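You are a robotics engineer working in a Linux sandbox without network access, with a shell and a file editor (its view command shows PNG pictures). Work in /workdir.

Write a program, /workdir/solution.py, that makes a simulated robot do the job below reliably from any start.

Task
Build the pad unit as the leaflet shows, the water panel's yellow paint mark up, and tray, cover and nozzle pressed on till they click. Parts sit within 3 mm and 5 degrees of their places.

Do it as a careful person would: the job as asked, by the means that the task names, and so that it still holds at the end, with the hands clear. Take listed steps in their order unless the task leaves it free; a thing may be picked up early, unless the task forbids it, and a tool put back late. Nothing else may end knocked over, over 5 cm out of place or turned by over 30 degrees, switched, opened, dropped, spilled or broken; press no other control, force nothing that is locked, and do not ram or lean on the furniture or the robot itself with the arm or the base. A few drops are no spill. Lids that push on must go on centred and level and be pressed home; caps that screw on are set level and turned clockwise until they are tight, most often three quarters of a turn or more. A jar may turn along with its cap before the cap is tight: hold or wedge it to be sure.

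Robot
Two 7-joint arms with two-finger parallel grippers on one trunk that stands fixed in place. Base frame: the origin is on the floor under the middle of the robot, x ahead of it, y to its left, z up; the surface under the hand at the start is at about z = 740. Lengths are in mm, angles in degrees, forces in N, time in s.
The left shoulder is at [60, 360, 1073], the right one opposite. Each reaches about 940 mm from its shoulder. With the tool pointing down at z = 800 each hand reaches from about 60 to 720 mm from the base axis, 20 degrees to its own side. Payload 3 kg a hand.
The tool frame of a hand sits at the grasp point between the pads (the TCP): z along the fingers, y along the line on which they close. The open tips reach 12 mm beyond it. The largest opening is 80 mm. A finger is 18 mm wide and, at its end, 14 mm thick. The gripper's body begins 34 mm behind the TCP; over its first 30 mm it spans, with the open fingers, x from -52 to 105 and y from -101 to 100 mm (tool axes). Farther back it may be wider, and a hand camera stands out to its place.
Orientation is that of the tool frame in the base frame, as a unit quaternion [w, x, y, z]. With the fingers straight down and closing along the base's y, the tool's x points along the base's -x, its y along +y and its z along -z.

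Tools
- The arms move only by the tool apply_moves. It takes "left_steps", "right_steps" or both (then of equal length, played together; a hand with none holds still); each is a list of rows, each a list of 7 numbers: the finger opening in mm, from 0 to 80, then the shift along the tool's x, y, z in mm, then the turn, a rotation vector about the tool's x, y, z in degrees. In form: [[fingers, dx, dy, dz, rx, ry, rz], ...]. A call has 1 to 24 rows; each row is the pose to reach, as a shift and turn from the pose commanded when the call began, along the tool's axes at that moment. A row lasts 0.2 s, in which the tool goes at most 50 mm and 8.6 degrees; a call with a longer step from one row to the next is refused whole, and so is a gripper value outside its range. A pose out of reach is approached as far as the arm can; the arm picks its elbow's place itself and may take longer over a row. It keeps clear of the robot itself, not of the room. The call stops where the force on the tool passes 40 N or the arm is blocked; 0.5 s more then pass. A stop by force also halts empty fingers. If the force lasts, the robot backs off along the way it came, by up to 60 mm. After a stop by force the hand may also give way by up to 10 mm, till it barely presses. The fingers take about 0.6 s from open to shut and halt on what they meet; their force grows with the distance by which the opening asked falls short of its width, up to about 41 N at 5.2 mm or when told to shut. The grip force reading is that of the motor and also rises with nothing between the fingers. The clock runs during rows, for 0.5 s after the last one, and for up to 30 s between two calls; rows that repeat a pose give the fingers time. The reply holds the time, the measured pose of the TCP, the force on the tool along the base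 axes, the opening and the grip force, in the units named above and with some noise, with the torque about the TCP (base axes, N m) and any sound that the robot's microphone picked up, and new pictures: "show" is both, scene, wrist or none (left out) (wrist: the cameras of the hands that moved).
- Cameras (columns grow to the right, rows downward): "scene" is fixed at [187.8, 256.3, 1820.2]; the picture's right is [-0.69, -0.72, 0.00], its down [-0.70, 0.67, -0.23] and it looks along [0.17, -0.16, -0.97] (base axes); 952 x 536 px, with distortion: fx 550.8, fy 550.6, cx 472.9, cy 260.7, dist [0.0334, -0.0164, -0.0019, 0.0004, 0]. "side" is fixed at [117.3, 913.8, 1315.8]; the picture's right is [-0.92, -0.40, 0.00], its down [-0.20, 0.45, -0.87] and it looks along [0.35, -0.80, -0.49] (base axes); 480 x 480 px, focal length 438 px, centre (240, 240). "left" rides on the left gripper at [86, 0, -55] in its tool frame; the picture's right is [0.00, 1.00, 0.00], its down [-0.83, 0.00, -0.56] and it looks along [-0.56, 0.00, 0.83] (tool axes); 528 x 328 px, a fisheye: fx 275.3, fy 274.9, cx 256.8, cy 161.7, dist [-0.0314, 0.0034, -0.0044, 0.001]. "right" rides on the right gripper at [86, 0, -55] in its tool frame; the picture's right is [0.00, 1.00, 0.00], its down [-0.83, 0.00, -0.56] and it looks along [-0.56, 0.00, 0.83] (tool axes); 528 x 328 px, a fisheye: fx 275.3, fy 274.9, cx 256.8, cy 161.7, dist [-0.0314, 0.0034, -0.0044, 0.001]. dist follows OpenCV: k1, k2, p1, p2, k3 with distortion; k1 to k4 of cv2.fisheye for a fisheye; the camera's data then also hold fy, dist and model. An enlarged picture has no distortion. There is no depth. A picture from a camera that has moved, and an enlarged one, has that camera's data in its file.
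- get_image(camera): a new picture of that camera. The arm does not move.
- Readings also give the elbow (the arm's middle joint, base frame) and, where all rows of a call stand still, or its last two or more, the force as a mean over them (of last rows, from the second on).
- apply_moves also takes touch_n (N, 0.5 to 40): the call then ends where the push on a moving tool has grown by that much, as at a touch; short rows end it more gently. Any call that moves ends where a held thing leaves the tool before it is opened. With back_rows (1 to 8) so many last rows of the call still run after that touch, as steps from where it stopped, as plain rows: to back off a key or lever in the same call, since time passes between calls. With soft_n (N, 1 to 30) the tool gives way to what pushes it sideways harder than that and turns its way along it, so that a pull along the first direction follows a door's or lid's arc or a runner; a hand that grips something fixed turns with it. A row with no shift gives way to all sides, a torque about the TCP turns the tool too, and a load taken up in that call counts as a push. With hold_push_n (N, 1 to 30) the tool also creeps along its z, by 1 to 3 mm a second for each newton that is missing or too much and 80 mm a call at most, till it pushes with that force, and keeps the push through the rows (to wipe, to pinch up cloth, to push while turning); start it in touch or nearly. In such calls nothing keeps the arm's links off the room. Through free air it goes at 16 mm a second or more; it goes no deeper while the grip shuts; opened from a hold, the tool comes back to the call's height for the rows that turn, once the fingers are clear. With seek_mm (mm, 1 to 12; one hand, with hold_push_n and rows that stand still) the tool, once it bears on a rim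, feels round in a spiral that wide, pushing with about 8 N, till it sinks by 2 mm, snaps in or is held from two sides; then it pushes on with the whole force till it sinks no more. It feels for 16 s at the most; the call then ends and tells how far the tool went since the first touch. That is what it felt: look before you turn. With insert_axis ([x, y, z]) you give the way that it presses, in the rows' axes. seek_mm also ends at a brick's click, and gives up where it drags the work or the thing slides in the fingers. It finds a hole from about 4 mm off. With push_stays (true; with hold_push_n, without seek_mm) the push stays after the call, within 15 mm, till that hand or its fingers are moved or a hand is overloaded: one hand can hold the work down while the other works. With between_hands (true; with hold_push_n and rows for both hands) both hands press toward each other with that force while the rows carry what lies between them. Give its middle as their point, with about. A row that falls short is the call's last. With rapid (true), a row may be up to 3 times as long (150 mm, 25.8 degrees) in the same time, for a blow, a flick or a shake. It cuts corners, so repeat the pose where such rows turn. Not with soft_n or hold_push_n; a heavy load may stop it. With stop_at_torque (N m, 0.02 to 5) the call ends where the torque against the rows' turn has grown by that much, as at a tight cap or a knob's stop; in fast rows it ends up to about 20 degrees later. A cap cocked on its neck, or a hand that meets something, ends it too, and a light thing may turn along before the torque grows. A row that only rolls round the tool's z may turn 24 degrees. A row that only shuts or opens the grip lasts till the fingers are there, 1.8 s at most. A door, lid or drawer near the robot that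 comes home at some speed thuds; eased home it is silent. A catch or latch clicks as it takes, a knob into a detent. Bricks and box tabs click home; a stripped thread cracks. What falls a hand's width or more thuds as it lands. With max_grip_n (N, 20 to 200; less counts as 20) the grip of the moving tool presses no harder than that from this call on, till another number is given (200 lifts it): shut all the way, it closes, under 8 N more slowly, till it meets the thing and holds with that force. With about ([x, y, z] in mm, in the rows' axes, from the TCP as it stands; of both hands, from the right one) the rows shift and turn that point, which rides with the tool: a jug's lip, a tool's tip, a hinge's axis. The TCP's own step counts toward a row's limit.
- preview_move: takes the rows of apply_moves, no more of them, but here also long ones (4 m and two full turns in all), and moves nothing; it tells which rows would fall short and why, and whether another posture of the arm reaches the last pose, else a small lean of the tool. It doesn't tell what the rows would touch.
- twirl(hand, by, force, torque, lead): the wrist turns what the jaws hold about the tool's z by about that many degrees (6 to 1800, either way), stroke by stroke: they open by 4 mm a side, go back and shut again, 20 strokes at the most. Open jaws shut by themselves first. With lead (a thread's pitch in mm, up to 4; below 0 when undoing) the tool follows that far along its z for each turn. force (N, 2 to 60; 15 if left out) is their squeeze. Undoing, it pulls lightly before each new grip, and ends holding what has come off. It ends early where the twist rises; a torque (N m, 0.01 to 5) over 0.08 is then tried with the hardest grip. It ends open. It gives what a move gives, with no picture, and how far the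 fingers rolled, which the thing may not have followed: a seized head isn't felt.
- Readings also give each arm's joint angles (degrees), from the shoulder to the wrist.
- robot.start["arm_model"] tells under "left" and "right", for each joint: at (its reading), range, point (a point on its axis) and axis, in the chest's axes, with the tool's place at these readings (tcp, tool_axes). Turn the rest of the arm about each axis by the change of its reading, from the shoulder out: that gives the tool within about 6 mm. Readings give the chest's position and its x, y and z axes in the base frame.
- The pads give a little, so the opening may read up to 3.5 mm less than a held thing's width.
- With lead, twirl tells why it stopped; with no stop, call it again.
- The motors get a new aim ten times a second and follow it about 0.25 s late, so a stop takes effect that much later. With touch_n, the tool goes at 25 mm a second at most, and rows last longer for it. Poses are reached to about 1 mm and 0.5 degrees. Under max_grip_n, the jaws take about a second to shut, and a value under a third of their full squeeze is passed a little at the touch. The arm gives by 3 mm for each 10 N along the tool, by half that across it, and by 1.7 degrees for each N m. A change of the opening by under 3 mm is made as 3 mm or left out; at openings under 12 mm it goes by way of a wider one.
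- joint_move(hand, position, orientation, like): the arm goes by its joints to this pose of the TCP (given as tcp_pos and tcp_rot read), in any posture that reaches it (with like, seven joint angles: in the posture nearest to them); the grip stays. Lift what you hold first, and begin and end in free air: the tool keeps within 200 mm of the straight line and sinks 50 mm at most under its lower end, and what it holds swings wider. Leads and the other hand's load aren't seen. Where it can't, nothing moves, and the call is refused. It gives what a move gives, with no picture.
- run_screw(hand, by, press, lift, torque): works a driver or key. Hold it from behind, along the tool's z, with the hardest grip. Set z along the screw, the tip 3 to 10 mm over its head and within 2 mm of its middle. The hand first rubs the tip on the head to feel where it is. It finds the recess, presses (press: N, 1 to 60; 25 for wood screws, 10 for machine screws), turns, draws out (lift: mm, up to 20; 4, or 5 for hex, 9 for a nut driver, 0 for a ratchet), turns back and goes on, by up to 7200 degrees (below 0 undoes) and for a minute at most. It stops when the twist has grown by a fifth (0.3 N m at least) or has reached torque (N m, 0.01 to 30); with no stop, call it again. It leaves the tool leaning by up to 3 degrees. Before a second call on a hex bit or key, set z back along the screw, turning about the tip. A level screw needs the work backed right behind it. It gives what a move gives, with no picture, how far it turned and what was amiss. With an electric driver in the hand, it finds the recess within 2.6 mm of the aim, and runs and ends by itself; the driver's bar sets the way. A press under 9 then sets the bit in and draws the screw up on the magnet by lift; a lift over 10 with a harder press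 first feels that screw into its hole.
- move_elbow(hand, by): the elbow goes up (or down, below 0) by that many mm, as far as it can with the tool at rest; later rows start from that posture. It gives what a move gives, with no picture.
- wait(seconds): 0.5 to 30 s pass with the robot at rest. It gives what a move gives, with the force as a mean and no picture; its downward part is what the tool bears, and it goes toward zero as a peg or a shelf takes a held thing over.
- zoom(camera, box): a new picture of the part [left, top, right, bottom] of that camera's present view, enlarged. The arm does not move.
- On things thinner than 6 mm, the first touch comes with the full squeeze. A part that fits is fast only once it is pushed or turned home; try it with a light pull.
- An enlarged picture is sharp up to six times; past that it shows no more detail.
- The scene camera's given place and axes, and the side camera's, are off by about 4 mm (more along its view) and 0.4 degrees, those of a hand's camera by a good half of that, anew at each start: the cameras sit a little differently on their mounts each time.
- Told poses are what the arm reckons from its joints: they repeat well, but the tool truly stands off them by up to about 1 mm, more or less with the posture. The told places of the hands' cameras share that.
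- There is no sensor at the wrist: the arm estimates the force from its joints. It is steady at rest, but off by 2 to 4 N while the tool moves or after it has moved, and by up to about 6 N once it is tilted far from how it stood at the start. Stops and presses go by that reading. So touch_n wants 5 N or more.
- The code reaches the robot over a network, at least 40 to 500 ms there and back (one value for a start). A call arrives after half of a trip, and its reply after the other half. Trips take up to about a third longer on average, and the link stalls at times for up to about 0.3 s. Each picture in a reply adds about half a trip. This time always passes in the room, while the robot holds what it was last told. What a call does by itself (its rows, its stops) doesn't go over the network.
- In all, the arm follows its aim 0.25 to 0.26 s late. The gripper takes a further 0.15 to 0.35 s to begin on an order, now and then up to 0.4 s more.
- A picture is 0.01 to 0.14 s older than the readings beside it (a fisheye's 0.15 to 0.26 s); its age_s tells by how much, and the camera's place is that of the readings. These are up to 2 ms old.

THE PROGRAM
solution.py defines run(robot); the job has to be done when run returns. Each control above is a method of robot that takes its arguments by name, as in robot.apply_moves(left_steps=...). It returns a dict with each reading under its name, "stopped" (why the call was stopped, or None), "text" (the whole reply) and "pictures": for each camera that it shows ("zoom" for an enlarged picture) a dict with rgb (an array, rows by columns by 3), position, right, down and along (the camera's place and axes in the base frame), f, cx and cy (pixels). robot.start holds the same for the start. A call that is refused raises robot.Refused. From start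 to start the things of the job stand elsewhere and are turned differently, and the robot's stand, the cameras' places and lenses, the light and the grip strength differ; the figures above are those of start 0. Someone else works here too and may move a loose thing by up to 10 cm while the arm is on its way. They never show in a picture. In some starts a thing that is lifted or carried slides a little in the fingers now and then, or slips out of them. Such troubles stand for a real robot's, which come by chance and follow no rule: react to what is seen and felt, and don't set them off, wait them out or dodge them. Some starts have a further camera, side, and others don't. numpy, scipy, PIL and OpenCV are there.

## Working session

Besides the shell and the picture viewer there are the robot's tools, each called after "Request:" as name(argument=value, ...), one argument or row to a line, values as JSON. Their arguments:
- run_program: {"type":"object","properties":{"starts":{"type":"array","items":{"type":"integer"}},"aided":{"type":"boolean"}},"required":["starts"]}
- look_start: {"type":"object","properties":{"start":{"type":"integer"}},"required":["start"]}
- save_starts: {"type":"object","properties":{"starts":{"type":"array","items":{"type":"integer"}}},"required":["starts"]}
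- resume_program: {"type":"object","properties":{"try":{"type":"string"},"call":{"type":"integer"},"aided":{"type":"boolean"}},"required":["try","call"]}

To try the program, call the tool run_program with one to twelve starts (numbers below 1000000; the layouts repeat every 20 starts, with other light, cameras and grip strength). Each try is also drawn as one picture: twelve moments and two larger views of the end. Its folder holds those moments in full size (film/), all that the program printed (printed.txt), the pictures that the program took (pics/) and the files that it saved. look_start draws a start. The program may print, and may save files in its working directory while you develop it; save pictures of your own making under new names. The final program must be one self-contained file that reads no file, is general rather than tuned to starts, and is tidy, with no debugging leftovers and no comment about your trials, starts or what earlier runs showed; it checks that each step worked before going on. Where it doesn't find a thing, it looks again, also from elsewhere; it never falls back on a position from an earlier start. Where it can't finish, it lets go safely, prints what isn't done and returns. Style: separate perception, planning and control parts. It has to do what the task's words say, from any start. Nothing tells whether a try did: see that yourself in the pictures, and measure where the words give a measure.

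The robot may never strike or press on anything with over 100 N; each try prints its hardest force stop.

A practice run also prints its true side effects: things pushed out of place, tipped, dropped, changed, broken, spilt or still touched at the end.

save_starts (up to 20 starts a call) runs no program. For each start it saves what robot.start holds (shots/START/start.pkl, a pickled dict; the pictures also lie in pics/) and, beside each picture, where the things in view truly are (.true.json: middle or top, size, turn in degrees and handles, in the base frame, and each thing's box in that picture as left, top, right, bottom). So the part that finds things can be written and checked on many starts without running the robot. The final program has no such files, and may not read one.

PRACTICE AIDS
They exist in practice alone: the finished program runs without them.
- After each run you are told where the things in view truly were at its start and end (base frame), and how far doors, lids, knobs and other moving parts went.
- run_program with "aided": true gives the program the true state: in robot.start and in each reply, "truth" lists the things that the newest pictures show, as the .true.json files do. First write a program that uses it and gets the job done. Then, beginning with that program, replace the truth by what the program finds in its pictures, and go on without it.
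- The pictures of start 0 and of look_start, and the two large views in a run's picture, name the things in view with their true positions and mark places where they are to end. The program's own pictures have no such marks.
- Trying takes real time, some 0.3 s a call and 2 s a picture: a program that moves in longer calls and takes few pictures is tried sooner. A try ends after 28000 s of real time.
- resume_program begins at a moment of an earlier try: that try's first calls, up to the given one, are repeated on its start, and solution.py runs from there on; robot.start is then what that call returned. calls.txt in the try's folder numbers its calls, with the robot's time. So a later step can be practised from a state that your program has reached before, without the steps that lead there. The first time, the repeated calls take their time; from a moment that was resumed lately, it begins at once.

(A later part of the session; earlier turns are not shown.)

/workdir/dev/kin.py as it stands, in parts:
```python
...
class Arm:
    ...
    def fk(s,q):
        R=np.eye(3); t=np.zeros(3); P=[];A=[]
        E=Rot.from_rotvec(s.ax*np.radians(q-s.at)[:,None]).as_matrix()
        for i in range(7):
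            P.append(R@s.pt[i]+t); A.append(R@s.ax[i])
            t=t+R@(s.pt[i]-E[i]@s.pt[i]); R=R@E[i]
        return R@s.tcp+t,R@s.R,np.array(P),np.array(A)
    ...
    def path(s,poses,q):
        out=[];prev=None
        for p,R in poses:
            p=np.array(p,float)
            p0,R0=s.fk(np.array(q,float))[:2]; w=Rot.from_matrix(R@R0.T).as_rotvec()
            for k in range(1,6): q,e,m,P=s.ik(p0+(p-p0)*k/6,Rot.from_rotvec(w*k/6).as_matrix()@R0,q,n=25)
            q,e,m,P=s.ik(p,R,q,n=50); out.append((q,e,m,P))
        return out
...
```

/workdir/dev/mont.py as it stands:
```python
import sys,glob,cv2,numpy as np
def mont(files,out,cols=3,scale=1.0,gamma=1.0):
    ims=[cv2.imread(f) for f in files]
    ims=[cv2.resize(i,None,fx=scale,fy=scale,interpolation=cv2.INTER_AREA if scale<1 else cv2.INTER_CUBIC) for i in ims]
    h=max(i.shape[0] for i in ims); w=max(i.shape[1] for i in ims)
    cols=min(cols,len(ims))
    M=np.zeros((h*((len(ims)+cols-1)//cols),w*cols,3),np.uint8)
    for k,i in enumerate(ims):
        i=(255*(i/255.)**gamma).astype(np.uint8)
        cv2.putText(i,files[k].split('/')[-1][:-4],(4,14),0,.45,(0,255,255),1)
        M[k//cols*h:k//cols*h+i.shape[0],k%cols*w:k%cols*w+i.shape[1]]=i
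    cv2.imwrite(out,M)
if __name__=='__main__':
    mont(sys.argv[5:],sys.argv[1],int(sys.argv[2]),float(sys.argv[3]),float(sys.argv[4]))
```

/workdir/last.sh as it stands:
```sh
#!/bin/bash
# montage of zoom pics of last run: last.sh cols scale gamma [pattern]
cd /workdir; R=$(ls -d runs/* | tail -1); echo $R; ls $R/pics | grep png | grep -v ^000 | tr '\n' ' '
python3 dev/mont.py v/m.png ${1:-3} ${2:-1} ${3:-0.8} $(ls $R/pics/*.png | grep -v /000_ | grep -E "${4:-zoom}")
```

View /workdir/v/m.png

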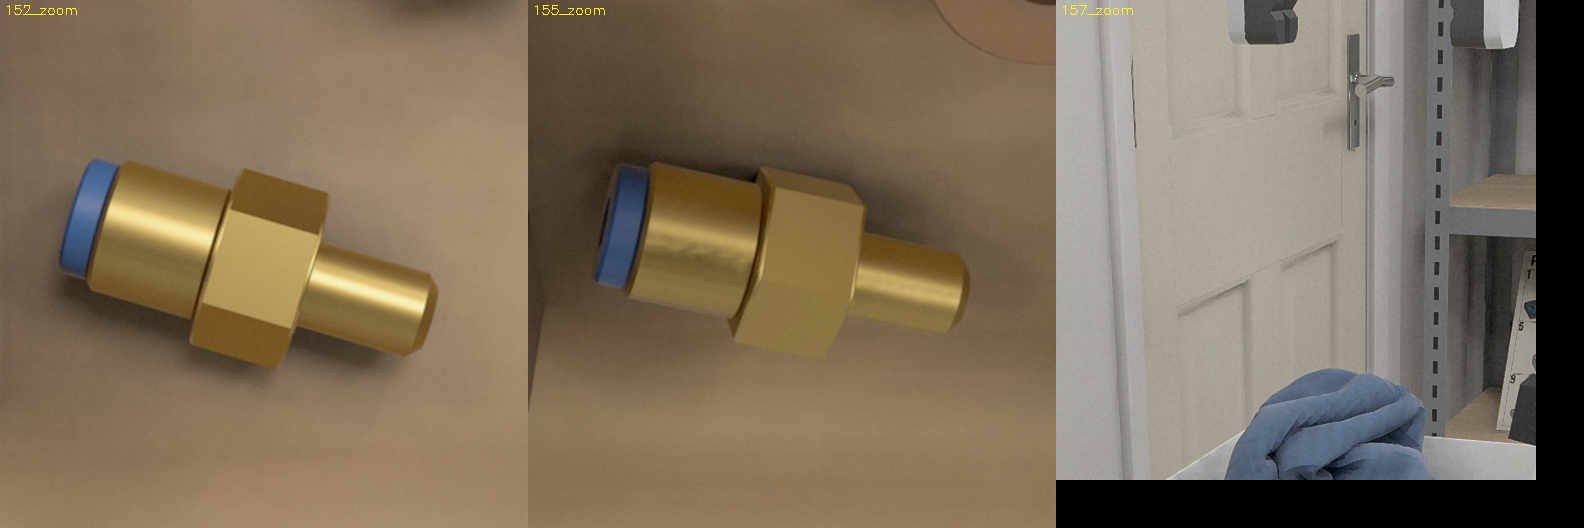

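```bash
cd /workdir; mkdir -p src
cat > src/10_geometry.py <<'EOF'
# ----------------------------------------------------------------------------
# Geometry: poses are 4 x 4 matrices, lengths mm, angles degrees
# ----------------------------------------------------------------------------

X, Y, Z = np.eye(3)


def unit(v):
    v = np.asarray(v, float)
    return v / np.linalg.norm(v, axis=-1, keepdims=True)


def pose(position=(0, 0, 0), rotation=np.eye(3)):
    T = np.eye(4)
    T[:3, :3], T[:3, 3] = rotation, position
    return T


def shift(x=0.0, y=0.0, z=0.0):
    return pose((x, y, z))


def turn(axis, angle):
    return pose(rotation=Rotation.from_rotvec(unit(axis) * np.radians(angle)).as_matrix())


def axes(z, y):
    """The rotation with this z axis and its y axis as near as can be to y."""
    z = unit(z)
    y = unit(y - z * np.dot(y, z))
    return pose(rotation=np.column_stack([np.cross(y, z), y, z]))


def inv(T):
    return pose(-T[:3, :3].T @ T[:3, 3], T[:3, :3].T)


def apply(T, points):
    return np.asarray(points, float) @ T[:3, :3].T + T[:3, 3]


def twist(T):
    """Shift and rotation vector of a pose, as six numbers."""
    return np.r_[T[:3, 3], np.degrees(Rotation.from_matrix(T[:3, :3]).as_rotvec())]


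def from_twist(v):
    return pose(v[:3], Rotation.from_rotvec(np.radians(v[3:])).as_matrix())


def gap(A, B):
    """Distance and angle between two poses."""
    v = twist(inv(A) @ B)
    return np.linalg.norm(v[:3]), np.linalg.norm(v[3:])


def between(A, B, fraction):
    return A @ from_twist(twist(inv(A) @ B) * fraction)


def angle_between(a, b):
    return np.degrees(np.arccos(np.clip(unit(a) @ unit(b), -1, 1)))


def heading(v):
    return np.degrees(np.arctan2(v[1], v[0]))


def box(x, y, z):
    """A box as [low corner, high corner]; a single number stands for plus and minus that."""
    return np.array([sorted(s) if np.ndim(s) else (-s, s) for s in (x, y, z)], float).T


def box_surface(boxes, spacing):
    """Points spread over the faces of these boxes."""
    points = []
    for low, high in boxes:
        counts = np.ceil((high - low) / spacing).astype(int) + 1
        grid = np.stack(np.meshgrid(*map(np.linspace, low, high, counts)), -1).reshape(-1, 3)
        points.append(grid[((grid == low) | (grid == high)).any(1)])
    return np.vstack(points)


class Solids:
    """A set of boxes placed in the room."""

    def __init__(self, placed):
        items = [(T @ pose(b.mean(0)), (b[1] - b[0]) / 2) for T, boxes in placed for b in boxes]
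        self.rotation = np.array([T[:3, :3] for T, _ in items]).reshape(-1, 3, 3)
        self.centre = np.array([T[:3, 3] for T, _ in items]).reshape(-1, 3)
        self.half = np.array([half for _, half in items]).reshape(-1, 3)

    def _local(self, points, which=slice(None)):
        return (points[None] - self.centre[which, None]) @ self.rotation[which]

    def _distances(self, points, which=slice(None)):
        out = np.abs(self._local(points, which)) - self.half[which, None]
        return np.linalg.norm(np.maximum(out, 0), axis=2) + np.minimum(out.max(2), 0)

    def clearance(self, points, radius=0.0, enough=60.0):
        """The least distance of these balls from the boxes, or `enough` if it is more."""
        middle = points.mean(0, keepdims=True)
        spread = (np.linalg.norm(points - middle, axis=1) + radius).max()
        near = self._distances(middle)[:, 0] < spread + enough
        if not near.any():
            return enough
        return min(enough, (self._distances(points, near) - radius).min())

    def hide(self, eye, points, skin=0.6):
        """Which of these points lie behind or inside a box, seen from the eye."""
        start = self._local(eye[None])
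        way = self._local(points) - start
        way[np.abs(way) < 1e-9] = 1e-9
        half = np.maximum(self.half - skin, 0.05)[:, None]
        a, b = (-half - start) / way, (half - start) / way
        enter, leave = np.minimum(a, b).max(2), np.maximum(a, b).min(2)
        return ((enter < leave) & (enter < 1) & (enter > 0)).any(0)


EOF
cat > src/00_head.py <<'EOF'
"""Builds the pad unit: strainer, frame, water panel, tray, cover and nozzle, in the leaflet's order.

The file has five parts: geometry, the models of the kit and the hand, perception, planning and
control. The steps of the job come last.
"""

import itertools

import cv2
import numpy as np
from scipy import ndimage
from scipy.spatial.transform import Rotation


EOF
cat > dev/t_links.py <<'EOF'
import pickle,sys
exec(open('src/00_head.py').read()+open('src/10_geometry.py').read())
sys.path.insert(0,'dev')
from kin import Arm
ims=[]
for s,cam in ((5,'scene'),(3,'scene'),(13,'side'),(0,'side')):
    d=pickle.load(open(f'shots/{s}/start.pkl','rb')); c=d['pictures'][cam]; im=np.ascontiguousarray(c['rgb'][:,:,::-1])
    for h in('left','right'):
        a=Arm(d,h); p,R,P,A=a.fk(a.at); T=pose(p,R)
        a5=A[4]*np.sign(A[4]@(P[4]-P[3])); a6=A[5]
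        S=[(P[1]+(P[2]-P[1])*t,68) for t in(0,.33,.66)]+[(P[3],78)]+[(P[4]-a5*t,60) for t in(330,260)]+[(P[4]-a5*t+a6*o,r) for t,o,r in((200,40,48),(140,70,38),(70,80,40),(0,70,52))]+[(P[4],50)]+[(p-R[:,2]*t,47) for t in(150,200,245)]
        for q,r in S:
            v=q-c['position']; z=v@c['along']; u=(c['f']*v@c['right']/z+c['cx'],c['f']*v@c['down']/z+c['cy'])
            cv2.circle(im,(int(u[0]),int(u[1])),int(c['f']*r/z),(0,0,255),1)
    ims.append(cv2.resize(im,None,fx=480/im.shape[0],fy=480/im.shape[0]))
cv2.imwrite('v/m.png',np.vstack([np.hstack([ims[0],ims[2]]),np.hstack([ims[1],ims[3]])]))
EOF
python3 dev/t_links.py
```

```text
(no output)
```

View /workdir/v/m.png

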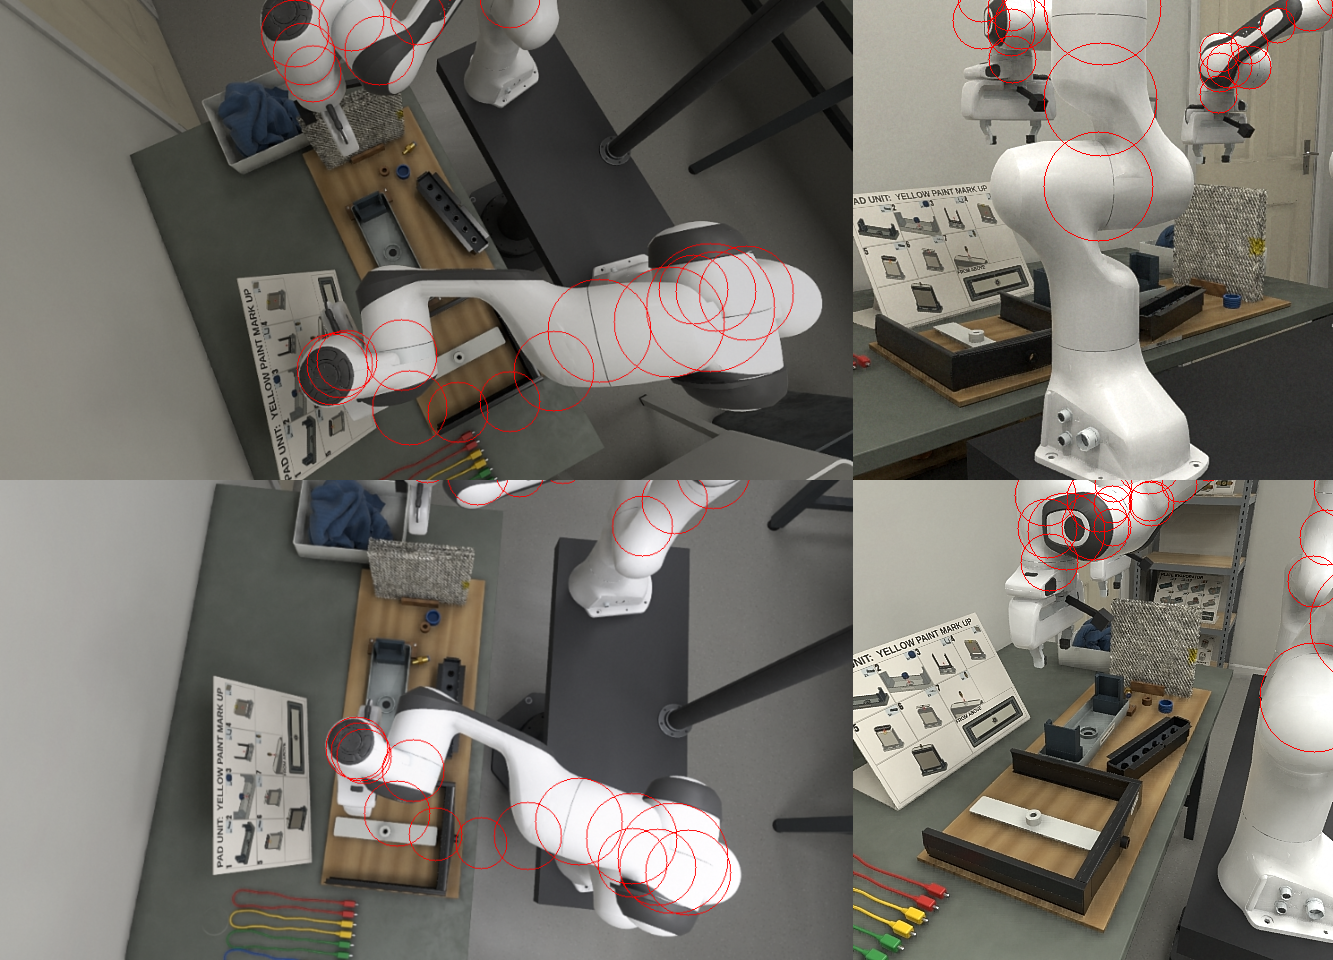

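```bash
cd /workdir && ls -la . dev src v | head -120
```

```text
.:
total 52
drwxr-xr-x  9 agent agent 4096 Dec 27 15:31 .
drwxr-xr-x 22 root  root  4096 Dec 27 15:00 ..
drwxr-xr-x  2 agent agent 4096 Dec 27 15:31 dev
-rwxr-xr-x  1 agent agent  298 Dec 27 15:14 last.sh
drwxr-xr-x  2 agent agent 4096 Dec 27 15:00 pics
drwxr-xr-x 16 agent agent 4096 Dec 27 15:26 runs
drwxr-xr-x 22 agent agent 4096 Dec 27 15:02 shots
-rw-r--r--  1 agent agent 4721 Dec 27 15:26 solution.py
drwxr-xr-x  2 agent agent 4096 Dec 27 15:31 src
drwxr-xr-x  3 agent agent 4096 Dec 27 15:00 start0
drwxr-xr-x  2 agent agent 4096 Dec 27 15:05 v

dev:
total 48
drwxr-xr-x 2 agent agent 4096 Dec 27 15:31 .
drwxr-xr-x 9 agent agent 4096 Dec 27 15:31 ..
-rw-r--r-- 1 agent agent  891 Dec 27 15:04 e1.py
-rw-r--r-- 1 agent agent 1174 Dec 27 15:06 e2.py
-rw-r--r-- 1 agent agent  786 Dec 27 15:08 e3.py
-rw-r--r-- 1 agent agent 1629 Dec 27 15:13 e4.py
-rw-r--r-- 1 agent agent  693 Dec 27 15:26 e5.py
-rw-r--r-- 1 agent agent  682 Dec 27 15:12 k1.py
-rw-r--r-- 1 agent agent 2172 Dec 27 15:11 kin.py
-rw-r--r-- 1 agent agent  769 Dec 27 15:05 mont.py
-rw-r--r-- 1 agent agent 1064 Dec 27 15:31 t_links.py
-rw-r--r-- 1 agent agent 4028 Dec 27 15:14 xlib.py

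src:
total 16
drwxr-xr-x 2 agent agent 4096 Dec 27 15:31 .
drwxr-xr-x 9 agent agent 4096 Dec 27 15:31 ..
-rw-r--r-- 1 agent agent  366 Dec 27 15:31 00_head.py
-rw-r--r-- 1 agent agent 3999 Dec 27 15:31 10_geometry.py

v:
total 16248
drwxr-xr-x 2 agent agent    4096 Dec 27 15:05 .
drwxr-xr-x 9 agent agent    4096 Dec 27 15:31 ..
-rw-r--r-- 1 agent agent 1859502 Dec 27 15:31 m.png
-rw-r--r-- 1 agent agent 4179269 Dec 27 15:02 sheet0.png
-rw-r--r-- 1 agent agent 4607346 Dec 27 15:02 sheet1.png
-rw-r--r-- 1 agent agent 4500027 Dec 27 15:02 sheet2.png
-rw-r--r-- 1 agent agent 1475737 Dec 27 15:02 sheet3.png
```

```bash
cd /workdir && cat src/00_head.py src/10_geometry.py dev/kin.py dev/xlib.py
```

```text
"""Builds the pad unit: strainer, frame, water panel, tray, cover and nozzle, in the leaflet's order.

The file has five parts: geometry, the models of the kit and the hand, perception, planning and
control. The steps of the job come last.
"""

import itertools

import cv2
import numpy as np
from scipy import ndimage
from scipy.spatial.transform import Rotation


# ----------------------------------------------------------------------------
# Geometry: poses are 4 x 4 matrices, lengths mm, angles degrees
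# ----------------------------------------------------------------------------

X, Y, Z = np.eye(3)


def unit(v):
    v = np.asarray(v, float)
    return v / np.linalg.norm(v, axis=-1, keepdims=True)


def pose(position=(0, 0, 0), rotation=np.eye(3)):
    T = np.eye(4)
    T[:3, :3], T[:3, 3] = rotation, position
    return T


def shift(x=0.0, y=0.0, z=0.0):
    return pose((x, y, z))


def turn(axis, angle):
    return pose(rotation=Rotation.from_rotvec(unit(axis) * np.radians(angle)).as_matrix())


def axes(z, y):
    """The rotation with this z axis and its y axis as near as can be to y."""
    z = unit(z)
    y = unit(y - z * np.dot(y, z))
    return pose(rotation=np.column_stack([np.cross(y, z), y, z]))


def inv(T):
    return pose(-T[:3, :3].T @ T[:3, 3], T[:3, :3].T)


def apply(T, points):
    return np.asarray(points, float) @ T[:3, :3].T + T[:3, 3]


def twist(T):
    """Shift and rotation vector of a pose, as six numbers."""
    return np.r_[T[:3, 3], np.degrees(Rotation.from_matrix(T[:3, :3]).as_rotvec())]


def from_twist(v):
    return pose(v[:3], Rotation.from_rotvec(np.radians(v[3:])).as_matrix())


def gap(A, B):
    """Distance and angle between two poses."""
    v = twist(inv(A) @ B)
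    return np.linalg.norm(v[:3]), np.linalg.norm(v[3:])


def between(A, B, fraction):
    return A @ from_twist(twist(inv(A) @ B) * fraction)


def angle_between(a, b):
    return np.degrees(np.arccos(np.clip(unit(a) @ unit(b), -1, 1)))


def heading(v):
    return np.degrees(np.arctan2(v[1], v[0]))


def box(x, y, z):
    """A box as [low corner, high corner]; a single number stands for plus and minus that."""
    return np.array([sorted(s) if np.ndim(s) else (-s, s) for s in (x, y, z)], float).T


def box_surface(boxes, spacing):
    """Points spread over the faces of these boxes."""
    points = []
    for low, high in boxes:
        counts = np.ceil((high - low) / spacing).astype(int) + 1
        grid = np.stack(np.meshgrid(*map(np.linspace, low, high, counts)), -1).reshape(-1, 3)
        points.append(grid[((grid == low) | (grid == high)).any(1)])
    return np.vstack(points)


class Solids:
    """A set of boxes placed in the room."""

    def __init__(self, placed):
        items = [(T @ pose(b.mean(0)), (b[1] - b[0]) / 2) for T, boxes in placed for b in boxes]
        self.rotation = np.array([T[:3, :3] for T, _ in items]).reshape(-1, 3, 3)
        self.centre = np.array([T[:3, 3] for T, _ in items]).reshape(-1, 3)
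        self.half = np.array([half for _, half in items]).reshape(-1, 3)

    def _local(self, points, which=slice(None)):
        return (points[None] - self.centre[which, None]) @ self.rotation[which]

    def _distances(self, points, which=slice(None)):
        out = np.abs(self._local(points, which)) - self.half[which, None]
        return np.linalg.norm(np.maximum(out, 0), axis=2) + np.minimum(out.max(2), 0)

    def clearance(self, points, radius=0.0, enough=60.0):
        """The least distance of these balls from the boxes, or `enough` if it is more."""
        middle = points.mean(0, keepdims=True)
        spread = (np.linalg.norm(points - middle, axis=1) + radius).max()
        near = self._distances(middle)[:, 0] < spread + enough
        if not near.any():
            return enough
        return min(enough, (self._distances(points, near) - radius).min())

    def hide(self, eye, points, skin=0.6):
        """Which of these points lie behind or inside a box, seen from the eye."""
        start = self._local(eye[None])
        way = self._local(points) - start
        way[np.abs(way) < 1e-9] = 1e-9
        half = np.maximum(self.half - skin, 0.05)[:, None]
        a, b = (-half - start) / way, (half - start) / way
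        enter, leave = np.minimum(a, b).max(2), np.maximum(a, b).min(2)
        return ((enter < leave) & (enter < 1) & (enter > 0)).any(0)


import numpy as np, pickle
from scipy.spatial.transform import Rotation as Rot
from xlib import *
class Arm:
    def __init__(s,start,h):
        m=start['arm_model'][h]; c=np.array(start['chest position'])
        s.at=np.array(m['at']); s.rng=np.array(m['range']); s.pt=np.array(m['point'])+c; s.ax=np.array(m['axis']); s.ax/=np.linalg.norm(s.ax,axis=1)[:,None]
        s.tcp=np.array(m['tcp'])+c; s.R=np.array(m['tool_axes']).T
    def fk(s,q):
        R=np.eye(3); t=np.zeros(3); P=[];A=[]
        E=Rot.from_rotvec(s.ax*np.radians(q-s.at)[:,None]).as_matrix()
        for i in range(7):
            P.append(R@s.pt[i]+t); A.append(R@s.ax[i])
            t=t+R@(s.pt[i]-E[i]@s.pt[i]); R=R@E[i]
        return R@s.tcp+t,R@s.R,np.array(P),np.array(A)
    def ik(s,p,R,q,n=80,pull=.1):
        q=np.array(q,float); mid=s.rng.mean(1); half=(s.rng[:,1]-s.rng[:,0])/2
        for it in range(n):
            p0,R0,P,A=s.fk(q)
            e=np.r_[(p-p0)/300,Rot.from_matrix(R@R0.T).as_rotvec()]
            J=np.vstack([np.cross(A,p0-P).T/300,A.T])
            Ji=J.T@np.linalg.inv(J@J.T+1e-3*np.eye(6))
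            u=(q-mid)/half
            dq=Ji@e-(np.eye(7)-Ji@J)@(u**5+.05*u)*(pull*3 if it<n-15 else 0)
            dq*=min(1,.3/max(1e-9,np.abs(dq).max()))
            q=np.clip(q+np.degrees(dq),s.rng[:,0],s.rng[:,1])
        p0,R0,P,A=s.fk(q)
        err=np.linalg.norm(p-p0)+5*np.degrees(Rot.from_matrix(R@R0.T).magnitude())
        return q,err,np.minimum(q-s.rng[:,0],s.rng[:,1]-q).min(),P
    def path(s,poses,q):
        out=[];prev=None
        for p,R in poses:
            p=np.array(p,float)
            p0,R0=s.fk(np.array(q,float))[:2]; w=Rot.from_matrix(R@R0.T).as_rotvec()
            for k in range(1,6): q,e,m,P=s.ik(p0+(p-p0)*k/6,Rot.from_rotvec(w*k/6).as_matrix()@R0,q,n=25)
            q,e,m,P=s.ik(p,R,q,n=50); out.append((q,e,m,P))
        return out
st=pickle.load(open('/workdir/shots/0/start.pkl','rb'))
L=Arm(st,'left'); Rr=Arm(st,'right')
def show(name,out):
    print(name,' | '.join('%s e%.0f m%.0f wz%.0f'%(np.round(q).astype(int).tolist(),e,m,P[4][2]) for q,e,m,P in out))
BOARDS=[(430,130),(430,-70),(580,-70),(580,30),(530,80),(580,130)]
import numpy as np, cv2, pickle
from scipy.spatial.transform import Rotation as Rot
def unit(v):
    v=np.asarray(v,float); return v/np.linalg.norm(v)
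def quatR(q): return Rot.from_quat([q[1],q[2],q[3],q[0]]).as_matrix()
def Rquat(R):
    q=Rot.from_matrix(R).as_quat(); return [q[3],q[0],q[1],q[2]]
def rot(ax,deg): return Rot.from_rotvec(unit(ax)*np.radians(deg)).as_matrix()
def frame(z,y):
    z=unit(z); y=np.asarray(y,float); y=unit(y-z*(y@z)); return np.column_stack([np.cross(y,z),y,z])
DOWN=frame([0,0,-1],[0,1,0])
CAMP=np.array([86.,0,-55]); CAMR=np.column_stack([[0,1,0],unit([-.8266,0,-.5628]),unit([-.5628,0,.8266])])
def cam_pose(target,along,right,dist):
    a=unit(along); r=np.asarray(right,float); r=unit(r-a*(r@a)); C=np.column_stack([r,np.cross(a,r),a])
    R=C@CAMR.T
    return np.asarray(target,float)-a*dist-R@CAMP,R
class X:
    def __init__(s,robot):
        s.r=robot; s.last=robot.start; s.g={h:(0 if robot.start[h+'_grasp_force']>8 else min(80,robot.start[h+'_width'])) for h in('left','right')}
    def pose(s,h): return np.array(s.last[h+'_tcp_pos'],float),quatR(s.last[h+'_tcp_rot'])
    def go(s,h,p=None,R=None,g=None,mm=40,deg=7,hold=0,**kw):
        p0,R0=s.pose(h)
        p=p0 if p is None else np.asarray(p,float); R=R0 if R is None else R
        if g is not None: s.g[h]=g
        while True:
            p0,R0=s.pose(h)
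            d=R0.T@(p-p0); w=np.degrees(Rot.from_matrix(R0.T@R).as_rotvec())
            n=max(1,int(np.ceil(max(np.linalg.norm(d)/mm,np.linalg.norm(w)/deg))))
            m=min(n,24-hold)
            rows=[[s.g[h],*(d*(i+1)/n),*(w*(i+1)/n)] for i in range(m)]
            if m==n: rows+=[rows[-1]]*hold
            s.last=s.r.apply_moves(**{h+'_steps':[[float(x) for x in r] for r in rows]},**kw)
            if m==n or s.last['stopped']: break
            if np.linalg.norm(s.pose(h)[0]-p0)<.3 and np.linalg.norm(w)<1: break
        p1,R1=s.pose(h); e=np.linalg.norm(p1-p); ea=np.degrees(Rot.from_matrix(R1.T@R).magnitude())
        if e>2 or ea>1.5 or s.last['stopped']: print('  go',h,np.round(p,1),'at',p1,'err %.1f %.1f'%(e,ea),(s.last['stopped'] or '')[:90],'F',s.last[h+'_wrist_force'])
        return s.last
    def jm(s,h,p,R,like=None):
        kw={} if like is None else dict(like=[float(x) for x in like])
        s.last=s.r.joint_move(hand=h,position=[float(x) for x in p],orientation=[float(x) for x in Rquat(R)],**kw)
        return s.last
    def zoom(s,cam,k=2,c=(264,164)):
        w,h=528/k/2,328/k/2
        return s.r.zoom(camera=cam,box=[c[0]-w,c[1]-h,c[0]+w,c[1]+h])['pictures']['zoom']
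    def view(s,h,target,along,right,dist,ks=(2,),name=''):
        p,R=cam_pose(target,along,right,dist); s.go(h,p,R)
        for k in ks:
            z=s.zoom(h,k,(257,162)); print(name,k,z['rgb'].shape,z['f'],z['cx'],z['cy'],z['position'],z['along'])
    def say(s,tag,h):
        r=s.last
        snd=[l for l in r['text'].split('\n') if not any(l.startswith(k) for k in ('time','left_','right_','chest','left joints','right joints'))]
        print(tag,'t',r.get('time'),r[h+'_tcp_pos'],'F',r[h+'_wrist_force'],'M',r[h+'_moment'],'w',r[h+'_width'],r[h+'_grasp_force'],'q',np.round(r[h+'_joint angles']).astype(int).tolist(),[l[:150] for l in snd])
    def truth(s,*names):
        for t in s.last.get('truth',[]):
            if any(n in t['name'] for n in names): print('   T',{k:v for k,v in t.items() if k not in('box','size')})
    def pic(s,cam):
        r=s.r.get_image(camera=cam); return r
    def zoomat(s,cam,P,k):
        c=s.r.get_image(camera=cam)['pictures'][cam]
        d=np.asarray(P,float)-c['position']; v=np.array([d@c['right'],d@c['down']])/(d@c['along'])
        if c.get('model')=='fisheye':
            r=np.linalg.norm(v); v=v*np.arctan(r)/r
        u=c['f']*v+[c['cx'],c['cy']]; H,W=c['rgb'].shape[:2]
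        u=np.clip(u,[W/k/2,H/k/2],[W-W/k/2,H-H/k/2])
        r=s.r.zoom(camera=cam,box=[float(x) for x in (u[0]-W/k/2,u[1]-H/k/2,u[0]+W/k/2,u[1]+H/k/2)])
        if 'truth' in r: s.last['truth']=r['truth']
        return r
```

```bash
cd /workdir && cat dev/t_links.py dev/mont.py last.sh; python -c "
import pickle,json
s=pickle.load(open('shots/0/start.pkl','rb'))
print(s['arm_model'])
"; cat shots/0/pics/*scene*.true.json | head -c 5000; ls runs runs/015* runs/015*/*; python -V; python -c "import cv2,scipy,numpy;print(cv2.__version__,scipy.__version__,numpy.__version__)"
```

```text
import pickle,sys
exec(open('src/00_head.py').read()+open('src/10_geometry.py').read())
sys.path.insert(0,'dev')
from kin import Arm
ims=[]
for s,cam in ((5,'scene'),(3,'scene'),(13,'side'),(0,'side')):
    d=pickle.load(open(f'shots/{s}/start.pkl','rb')); c=d['pictures'][cam]; im=np.ascontiguousarray(c['rgb'][:,:,::-1])
    for h in('left','right'):
        a=Arm(d,h); p,R,P,A=a.fk(a.at); T=pose(p,R)
        a5=A[4]*np.sign(A[4]@(P[4]-P[3])); a6=A[5]
        S=[(P[1]+(P[2]-P[1])*t,68) for t in(0,.33,.66)]+[(P[3],78)]+[(P[4]-a5*t,60) for t in(330,260)]+[(P[4]-a5*t+a6*o,r) for t,o,r in((200,40,48),(140,70,38),(70,80,40),(0,70,52))]+[(P[4],50)]+[(p-R[:,2]*t,47) for t in(150,200,245)]
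        for q,r in S:
            v=q-c['position']; z=v@c['along']; u=(c['f']*v@c['right']/z+c['cx'],c['f']*v@c['down']/z+c['cy'])
            cv2.circle(im,(int(u[0]),int(u[1])),int(c['f']*r/z),(0,0,255),1)
    ims.append(cv2.resize(im,None,fx=480/im.shape[0],fy=480/im.shape[0]))
cv2.imwrite('v/m.png',np.vstack([np.hstack([ims[0],ims[2]]),np.hstack([ims[1],ims[3]])]))
import sys,glob,cv2,numpy as np
def mont(files,out,cols=3,scale=1.0,gamma=1.0):
    ims=[cv2.imread(f) for f in files]
    ims=[cv2.resize(i,None,fx=scale,fy=scale,interpolation=cv2.INTER_AREA if scale<1 else cv2.INTER_CUBIC) for i in ims]
    h=max(i.shape[0] for i in ims); w=max(i.shape[1] for i in ims)
    cols=min(cols,len(ims))
    M=np.zeros((h*((len(ims)+cols-1)//cols),w*cols,3),np.uint8)
    for k,i in enumerate(ims):
        i=(255*(i/255.)**gamma).astype(np.uint8)
        cv2.putText(i,files[k].split('/')[-1][:-4],(4,14),0,.45,(0,255,255),1)
        M[k//cols*h:k//cols*h+i.shape[0],k%cols*w:k%cols*w+i.shape[1]]=i
    cv2.imwrite(out,M)
if __name__=='__main__':
    mont(sys.argv[5:],sys.argv[1],int(sys.argv[2]),float(sys.argv[3]),float(sys.argv[4]))
#!/bin/bash
# montage of zoom pics of last run: last.sh cols scale gamma [pattern]
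cd /workdir; R=$(ls -d runs/* | tail -1); echo $R; ls $R/pics | grep png | grep -v ^000 | tr '\n' ' '
python3 dev/mont.py v/m.png ${1:-3} ${2:-1} ${3:-0.8} $(ls $R/pics/*.png | grep -v /000_ | grep -E "${4:-zoom}")
{'left': {'at': [4.81, -19.75, 7.09, 144.34, 2.9, 55.29, 9.86], 'range': [[-164.0, 164.0], [-99.0, 99.0], [-164.0, 164.0], [6.0, 174.0], [-164.0, 164.0], [-33.0, 179.0], [-209.0, 119.0]], 'point': [[60.0, 360.0, 0.0], [60.0, 360.0, 0.0], [-46.4, 369.0, 297.4], [29.5, 352.4, 325.1], [386.1, 286.3, 174.2], [386.1, 286.3, 174.2], [472.8, 271.3, 67.2]], 'axis': [[0.0, 0.0, -1.0], [0.0839, 0.9965, 0.0], [0.3367, -0.0283, -0.9412], [0.199, 0.9791, 0.0417], [-0.8101, 0.1404, 0.5693], [0.1708, 0.9853, 0.0001], [-0.0003, 0.0, 1.0]], 'slides': [False, False, False, False, False, False, False], 'tcp': [472.9, 271.3, -32.8], 'tool_axes': [[-1.0, -0.0005, -0.0003], [-0.0005, 1.0, 0.0], [0.0003, 0.0, -1.0]]}, 'right': {'at': [15.03, -4.3, 4.88, 127.44, 0.41, 56.87, 19.64], 'range': [[-164.0, 164.0], [-99.0, 99.0], [-164.0, 164.0], [6.0, 174.0], [-164.0, 164.0], [-33.0, 179.0], [-209.0, 119.0]], 'point': [[60.0, -360.0, 0.0], [60.0, -360.0, 0.0], [37.1, -366.1, 315.1], [114.5, -338.1, 321.3], [459.5, -214.2, 180.3], [459.5, -214.2, 180.3], [542.3, -184.7, 73.2]], 'axis': [[0.0, 0.0, 1.0], [-0.2593, 0.9658, 0.0], [-0.0723, -0.0194, 0.9972], [-0.3403, 0.9403, -0.0064], [0.7884, 0.2816, -0.547], [-0.3365, 0.9417, -0.0003], [-0.0004, -0.0005, -1.0]], 'slides': [False, False, False, False, False, False, False], 'tcp': [542.3, -184.7, -26.8], 'tool_axes': [[-1.0, -0.0004, 0.0004], [-0.0004, 1.0, -0.0005], [-0.0004, -0.0005, -1.0]]}}
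{"time_s": 0.0, "things": [{"name": "drain strainer", "centre": [353.0, -117.0, 764.0], "size": [38.0, 38.0, 24.0], "yaw": -45.0, "tilt": 0, "foot_top_z": [752.0, 776.0], "box": [536, 187, 556, 208]}, {"name": "short pad frame", "centre": [429.0, 407.0, 780.0], "size": [272.0, 57.0, 309.0], "yaw": -90.0, "tilt": 90, "foot_top_z": [752.0, 809.0], "box": [204, 295, 396, 462]}, {"name": "small water panel", "centre": [430.0, -230.0, 878.0], "size": [253.0, 41.0, 246.0], "yaw": -30.0, "tilt": 90, "foot_top_z": [752.0, 1005.0], "box": [510, 24, 644, 183]}, {"name": "black water tray", "centre": [323.0, 119.0, 777.0], "size": [264.0, 71.0, 50.0], "yaw": 72.0, "tilt": 0, "foot_top_z": [752.0, 802.0], "box": [404, 243, 538, 311]}, {"name": "splash cover", "centre": [455.0, 407.0, 765.0], "size": [254.0, 46.0, 27.0], "yaw": 0.0, "tilt": 0, "foot_top_z": [752.0, 779.0], "box": [262, 301, 356, 390]}, {"name": "feed nozzle", "centre": [475.0, -163.0, 762.0], "size": [23.0, 20.0, 46.0], "yaw": -156.0, "tilt": 90, "foot_top_z": [752.0, 772.0], "box": [513, 132, 527, 154]}, {"name": "drain base", "centre": [490.0, 85.0, 804.0], "size": [320.0, 100.0, 105.0], "yaw": -90.0, "tilt": 0, "foot_top_z": [752.0, 857.0], "box": [380, 137, 500, 288]}, {"name": "pad kit board", "centre": [430.0, 130.0, 761.0], "size": [840.0, 340.0, 42.0], "yaw": -90.0, "tilt": 0, "foot_top_z": [740.0, 782.0], "box": [210, 71, 637, 475]}, {"name": "blue work t-shirt", "centre": [658.0, -408.0, 788.0], "corners": [[510.0, -344.0, 751.0], [557.0, -493.0, 746.0], [733.0, -471.0, 805.0], [729.0, -318.0, 747.0]], "top_z": 888.0, "own_corners": [[649.0, -315.0, 749.0], [677.0, -418.0, 746.0], [528.0, -327.0, 756.0], [717.0, -339.0, 745.0]], "lies_open": 0.12, "neck": [626.0, -517.0, 749.0], "box": [515, 19, 584, 57]},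 {"name": "white laundry tote", "centre": [635.0, -416.0, 777.0], "size": [290.0, 212.0, 75.0], "yaw": -180.0, "tilt": 0, "foot_top_z": [740.0, 815.0], "box": [471, -20, 631, 94]}, {"name": "pad leaflet", "centre": [794.0, 247.0, 873.0], "size": [420.0, 193.0, 265.0], "yaw": -97.0, "tilt": 0, "foot_top_z": [740.0, 1005.0], "box": [74, 10, 380, 264]}, {"name": "red plug", "centre": [524.0, 588.0, 747.0], "size": [14.0, 14.0, 48.0], "yaw": -90.0, "tilt": 90, "foot_top_z": [740.0, 754.0], "box": [208, 372, 226, 391]}]}runs/015_start7/calls.txt
runs/015_start7/film.png
runs/015_start7/printed.txt
runs/015_start7/solution.py

runs:
002_start7
003_start7
004_start7
005_start7
006_start7
007_start7
008_start7
009_start7
010_start7
011_start7
012_start7
013_start7
014_start7
015_start7

runs/015_start7:
calls.txt
film
film.png
pics
printed.txt
solution.py

runs/015_start7/film:
00_143s.png
01_152s.png
02_152s.png
03_161s.png
04_170s.png
05_180s.png
06_180s.png
07_190s.png
08_200s.png
09_212s.png
10_212s.png
11_213s.png

runs/015_start7/pics:
136_side.json
136_side.png
139_side.json
139_side.png
141_side.json
141_side.png
143_side.json
143_side.png
146_side.json
146_side.png
150_side.json
150_side.png
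152_zoom.json
152_zoom.png
155_zoom.json
155_zoom.png
156_side.json
156_side.png
157_zoom.json
157_zoom.png
Python 3.13.15
4.12.0 1.16.1 2.3.5
```

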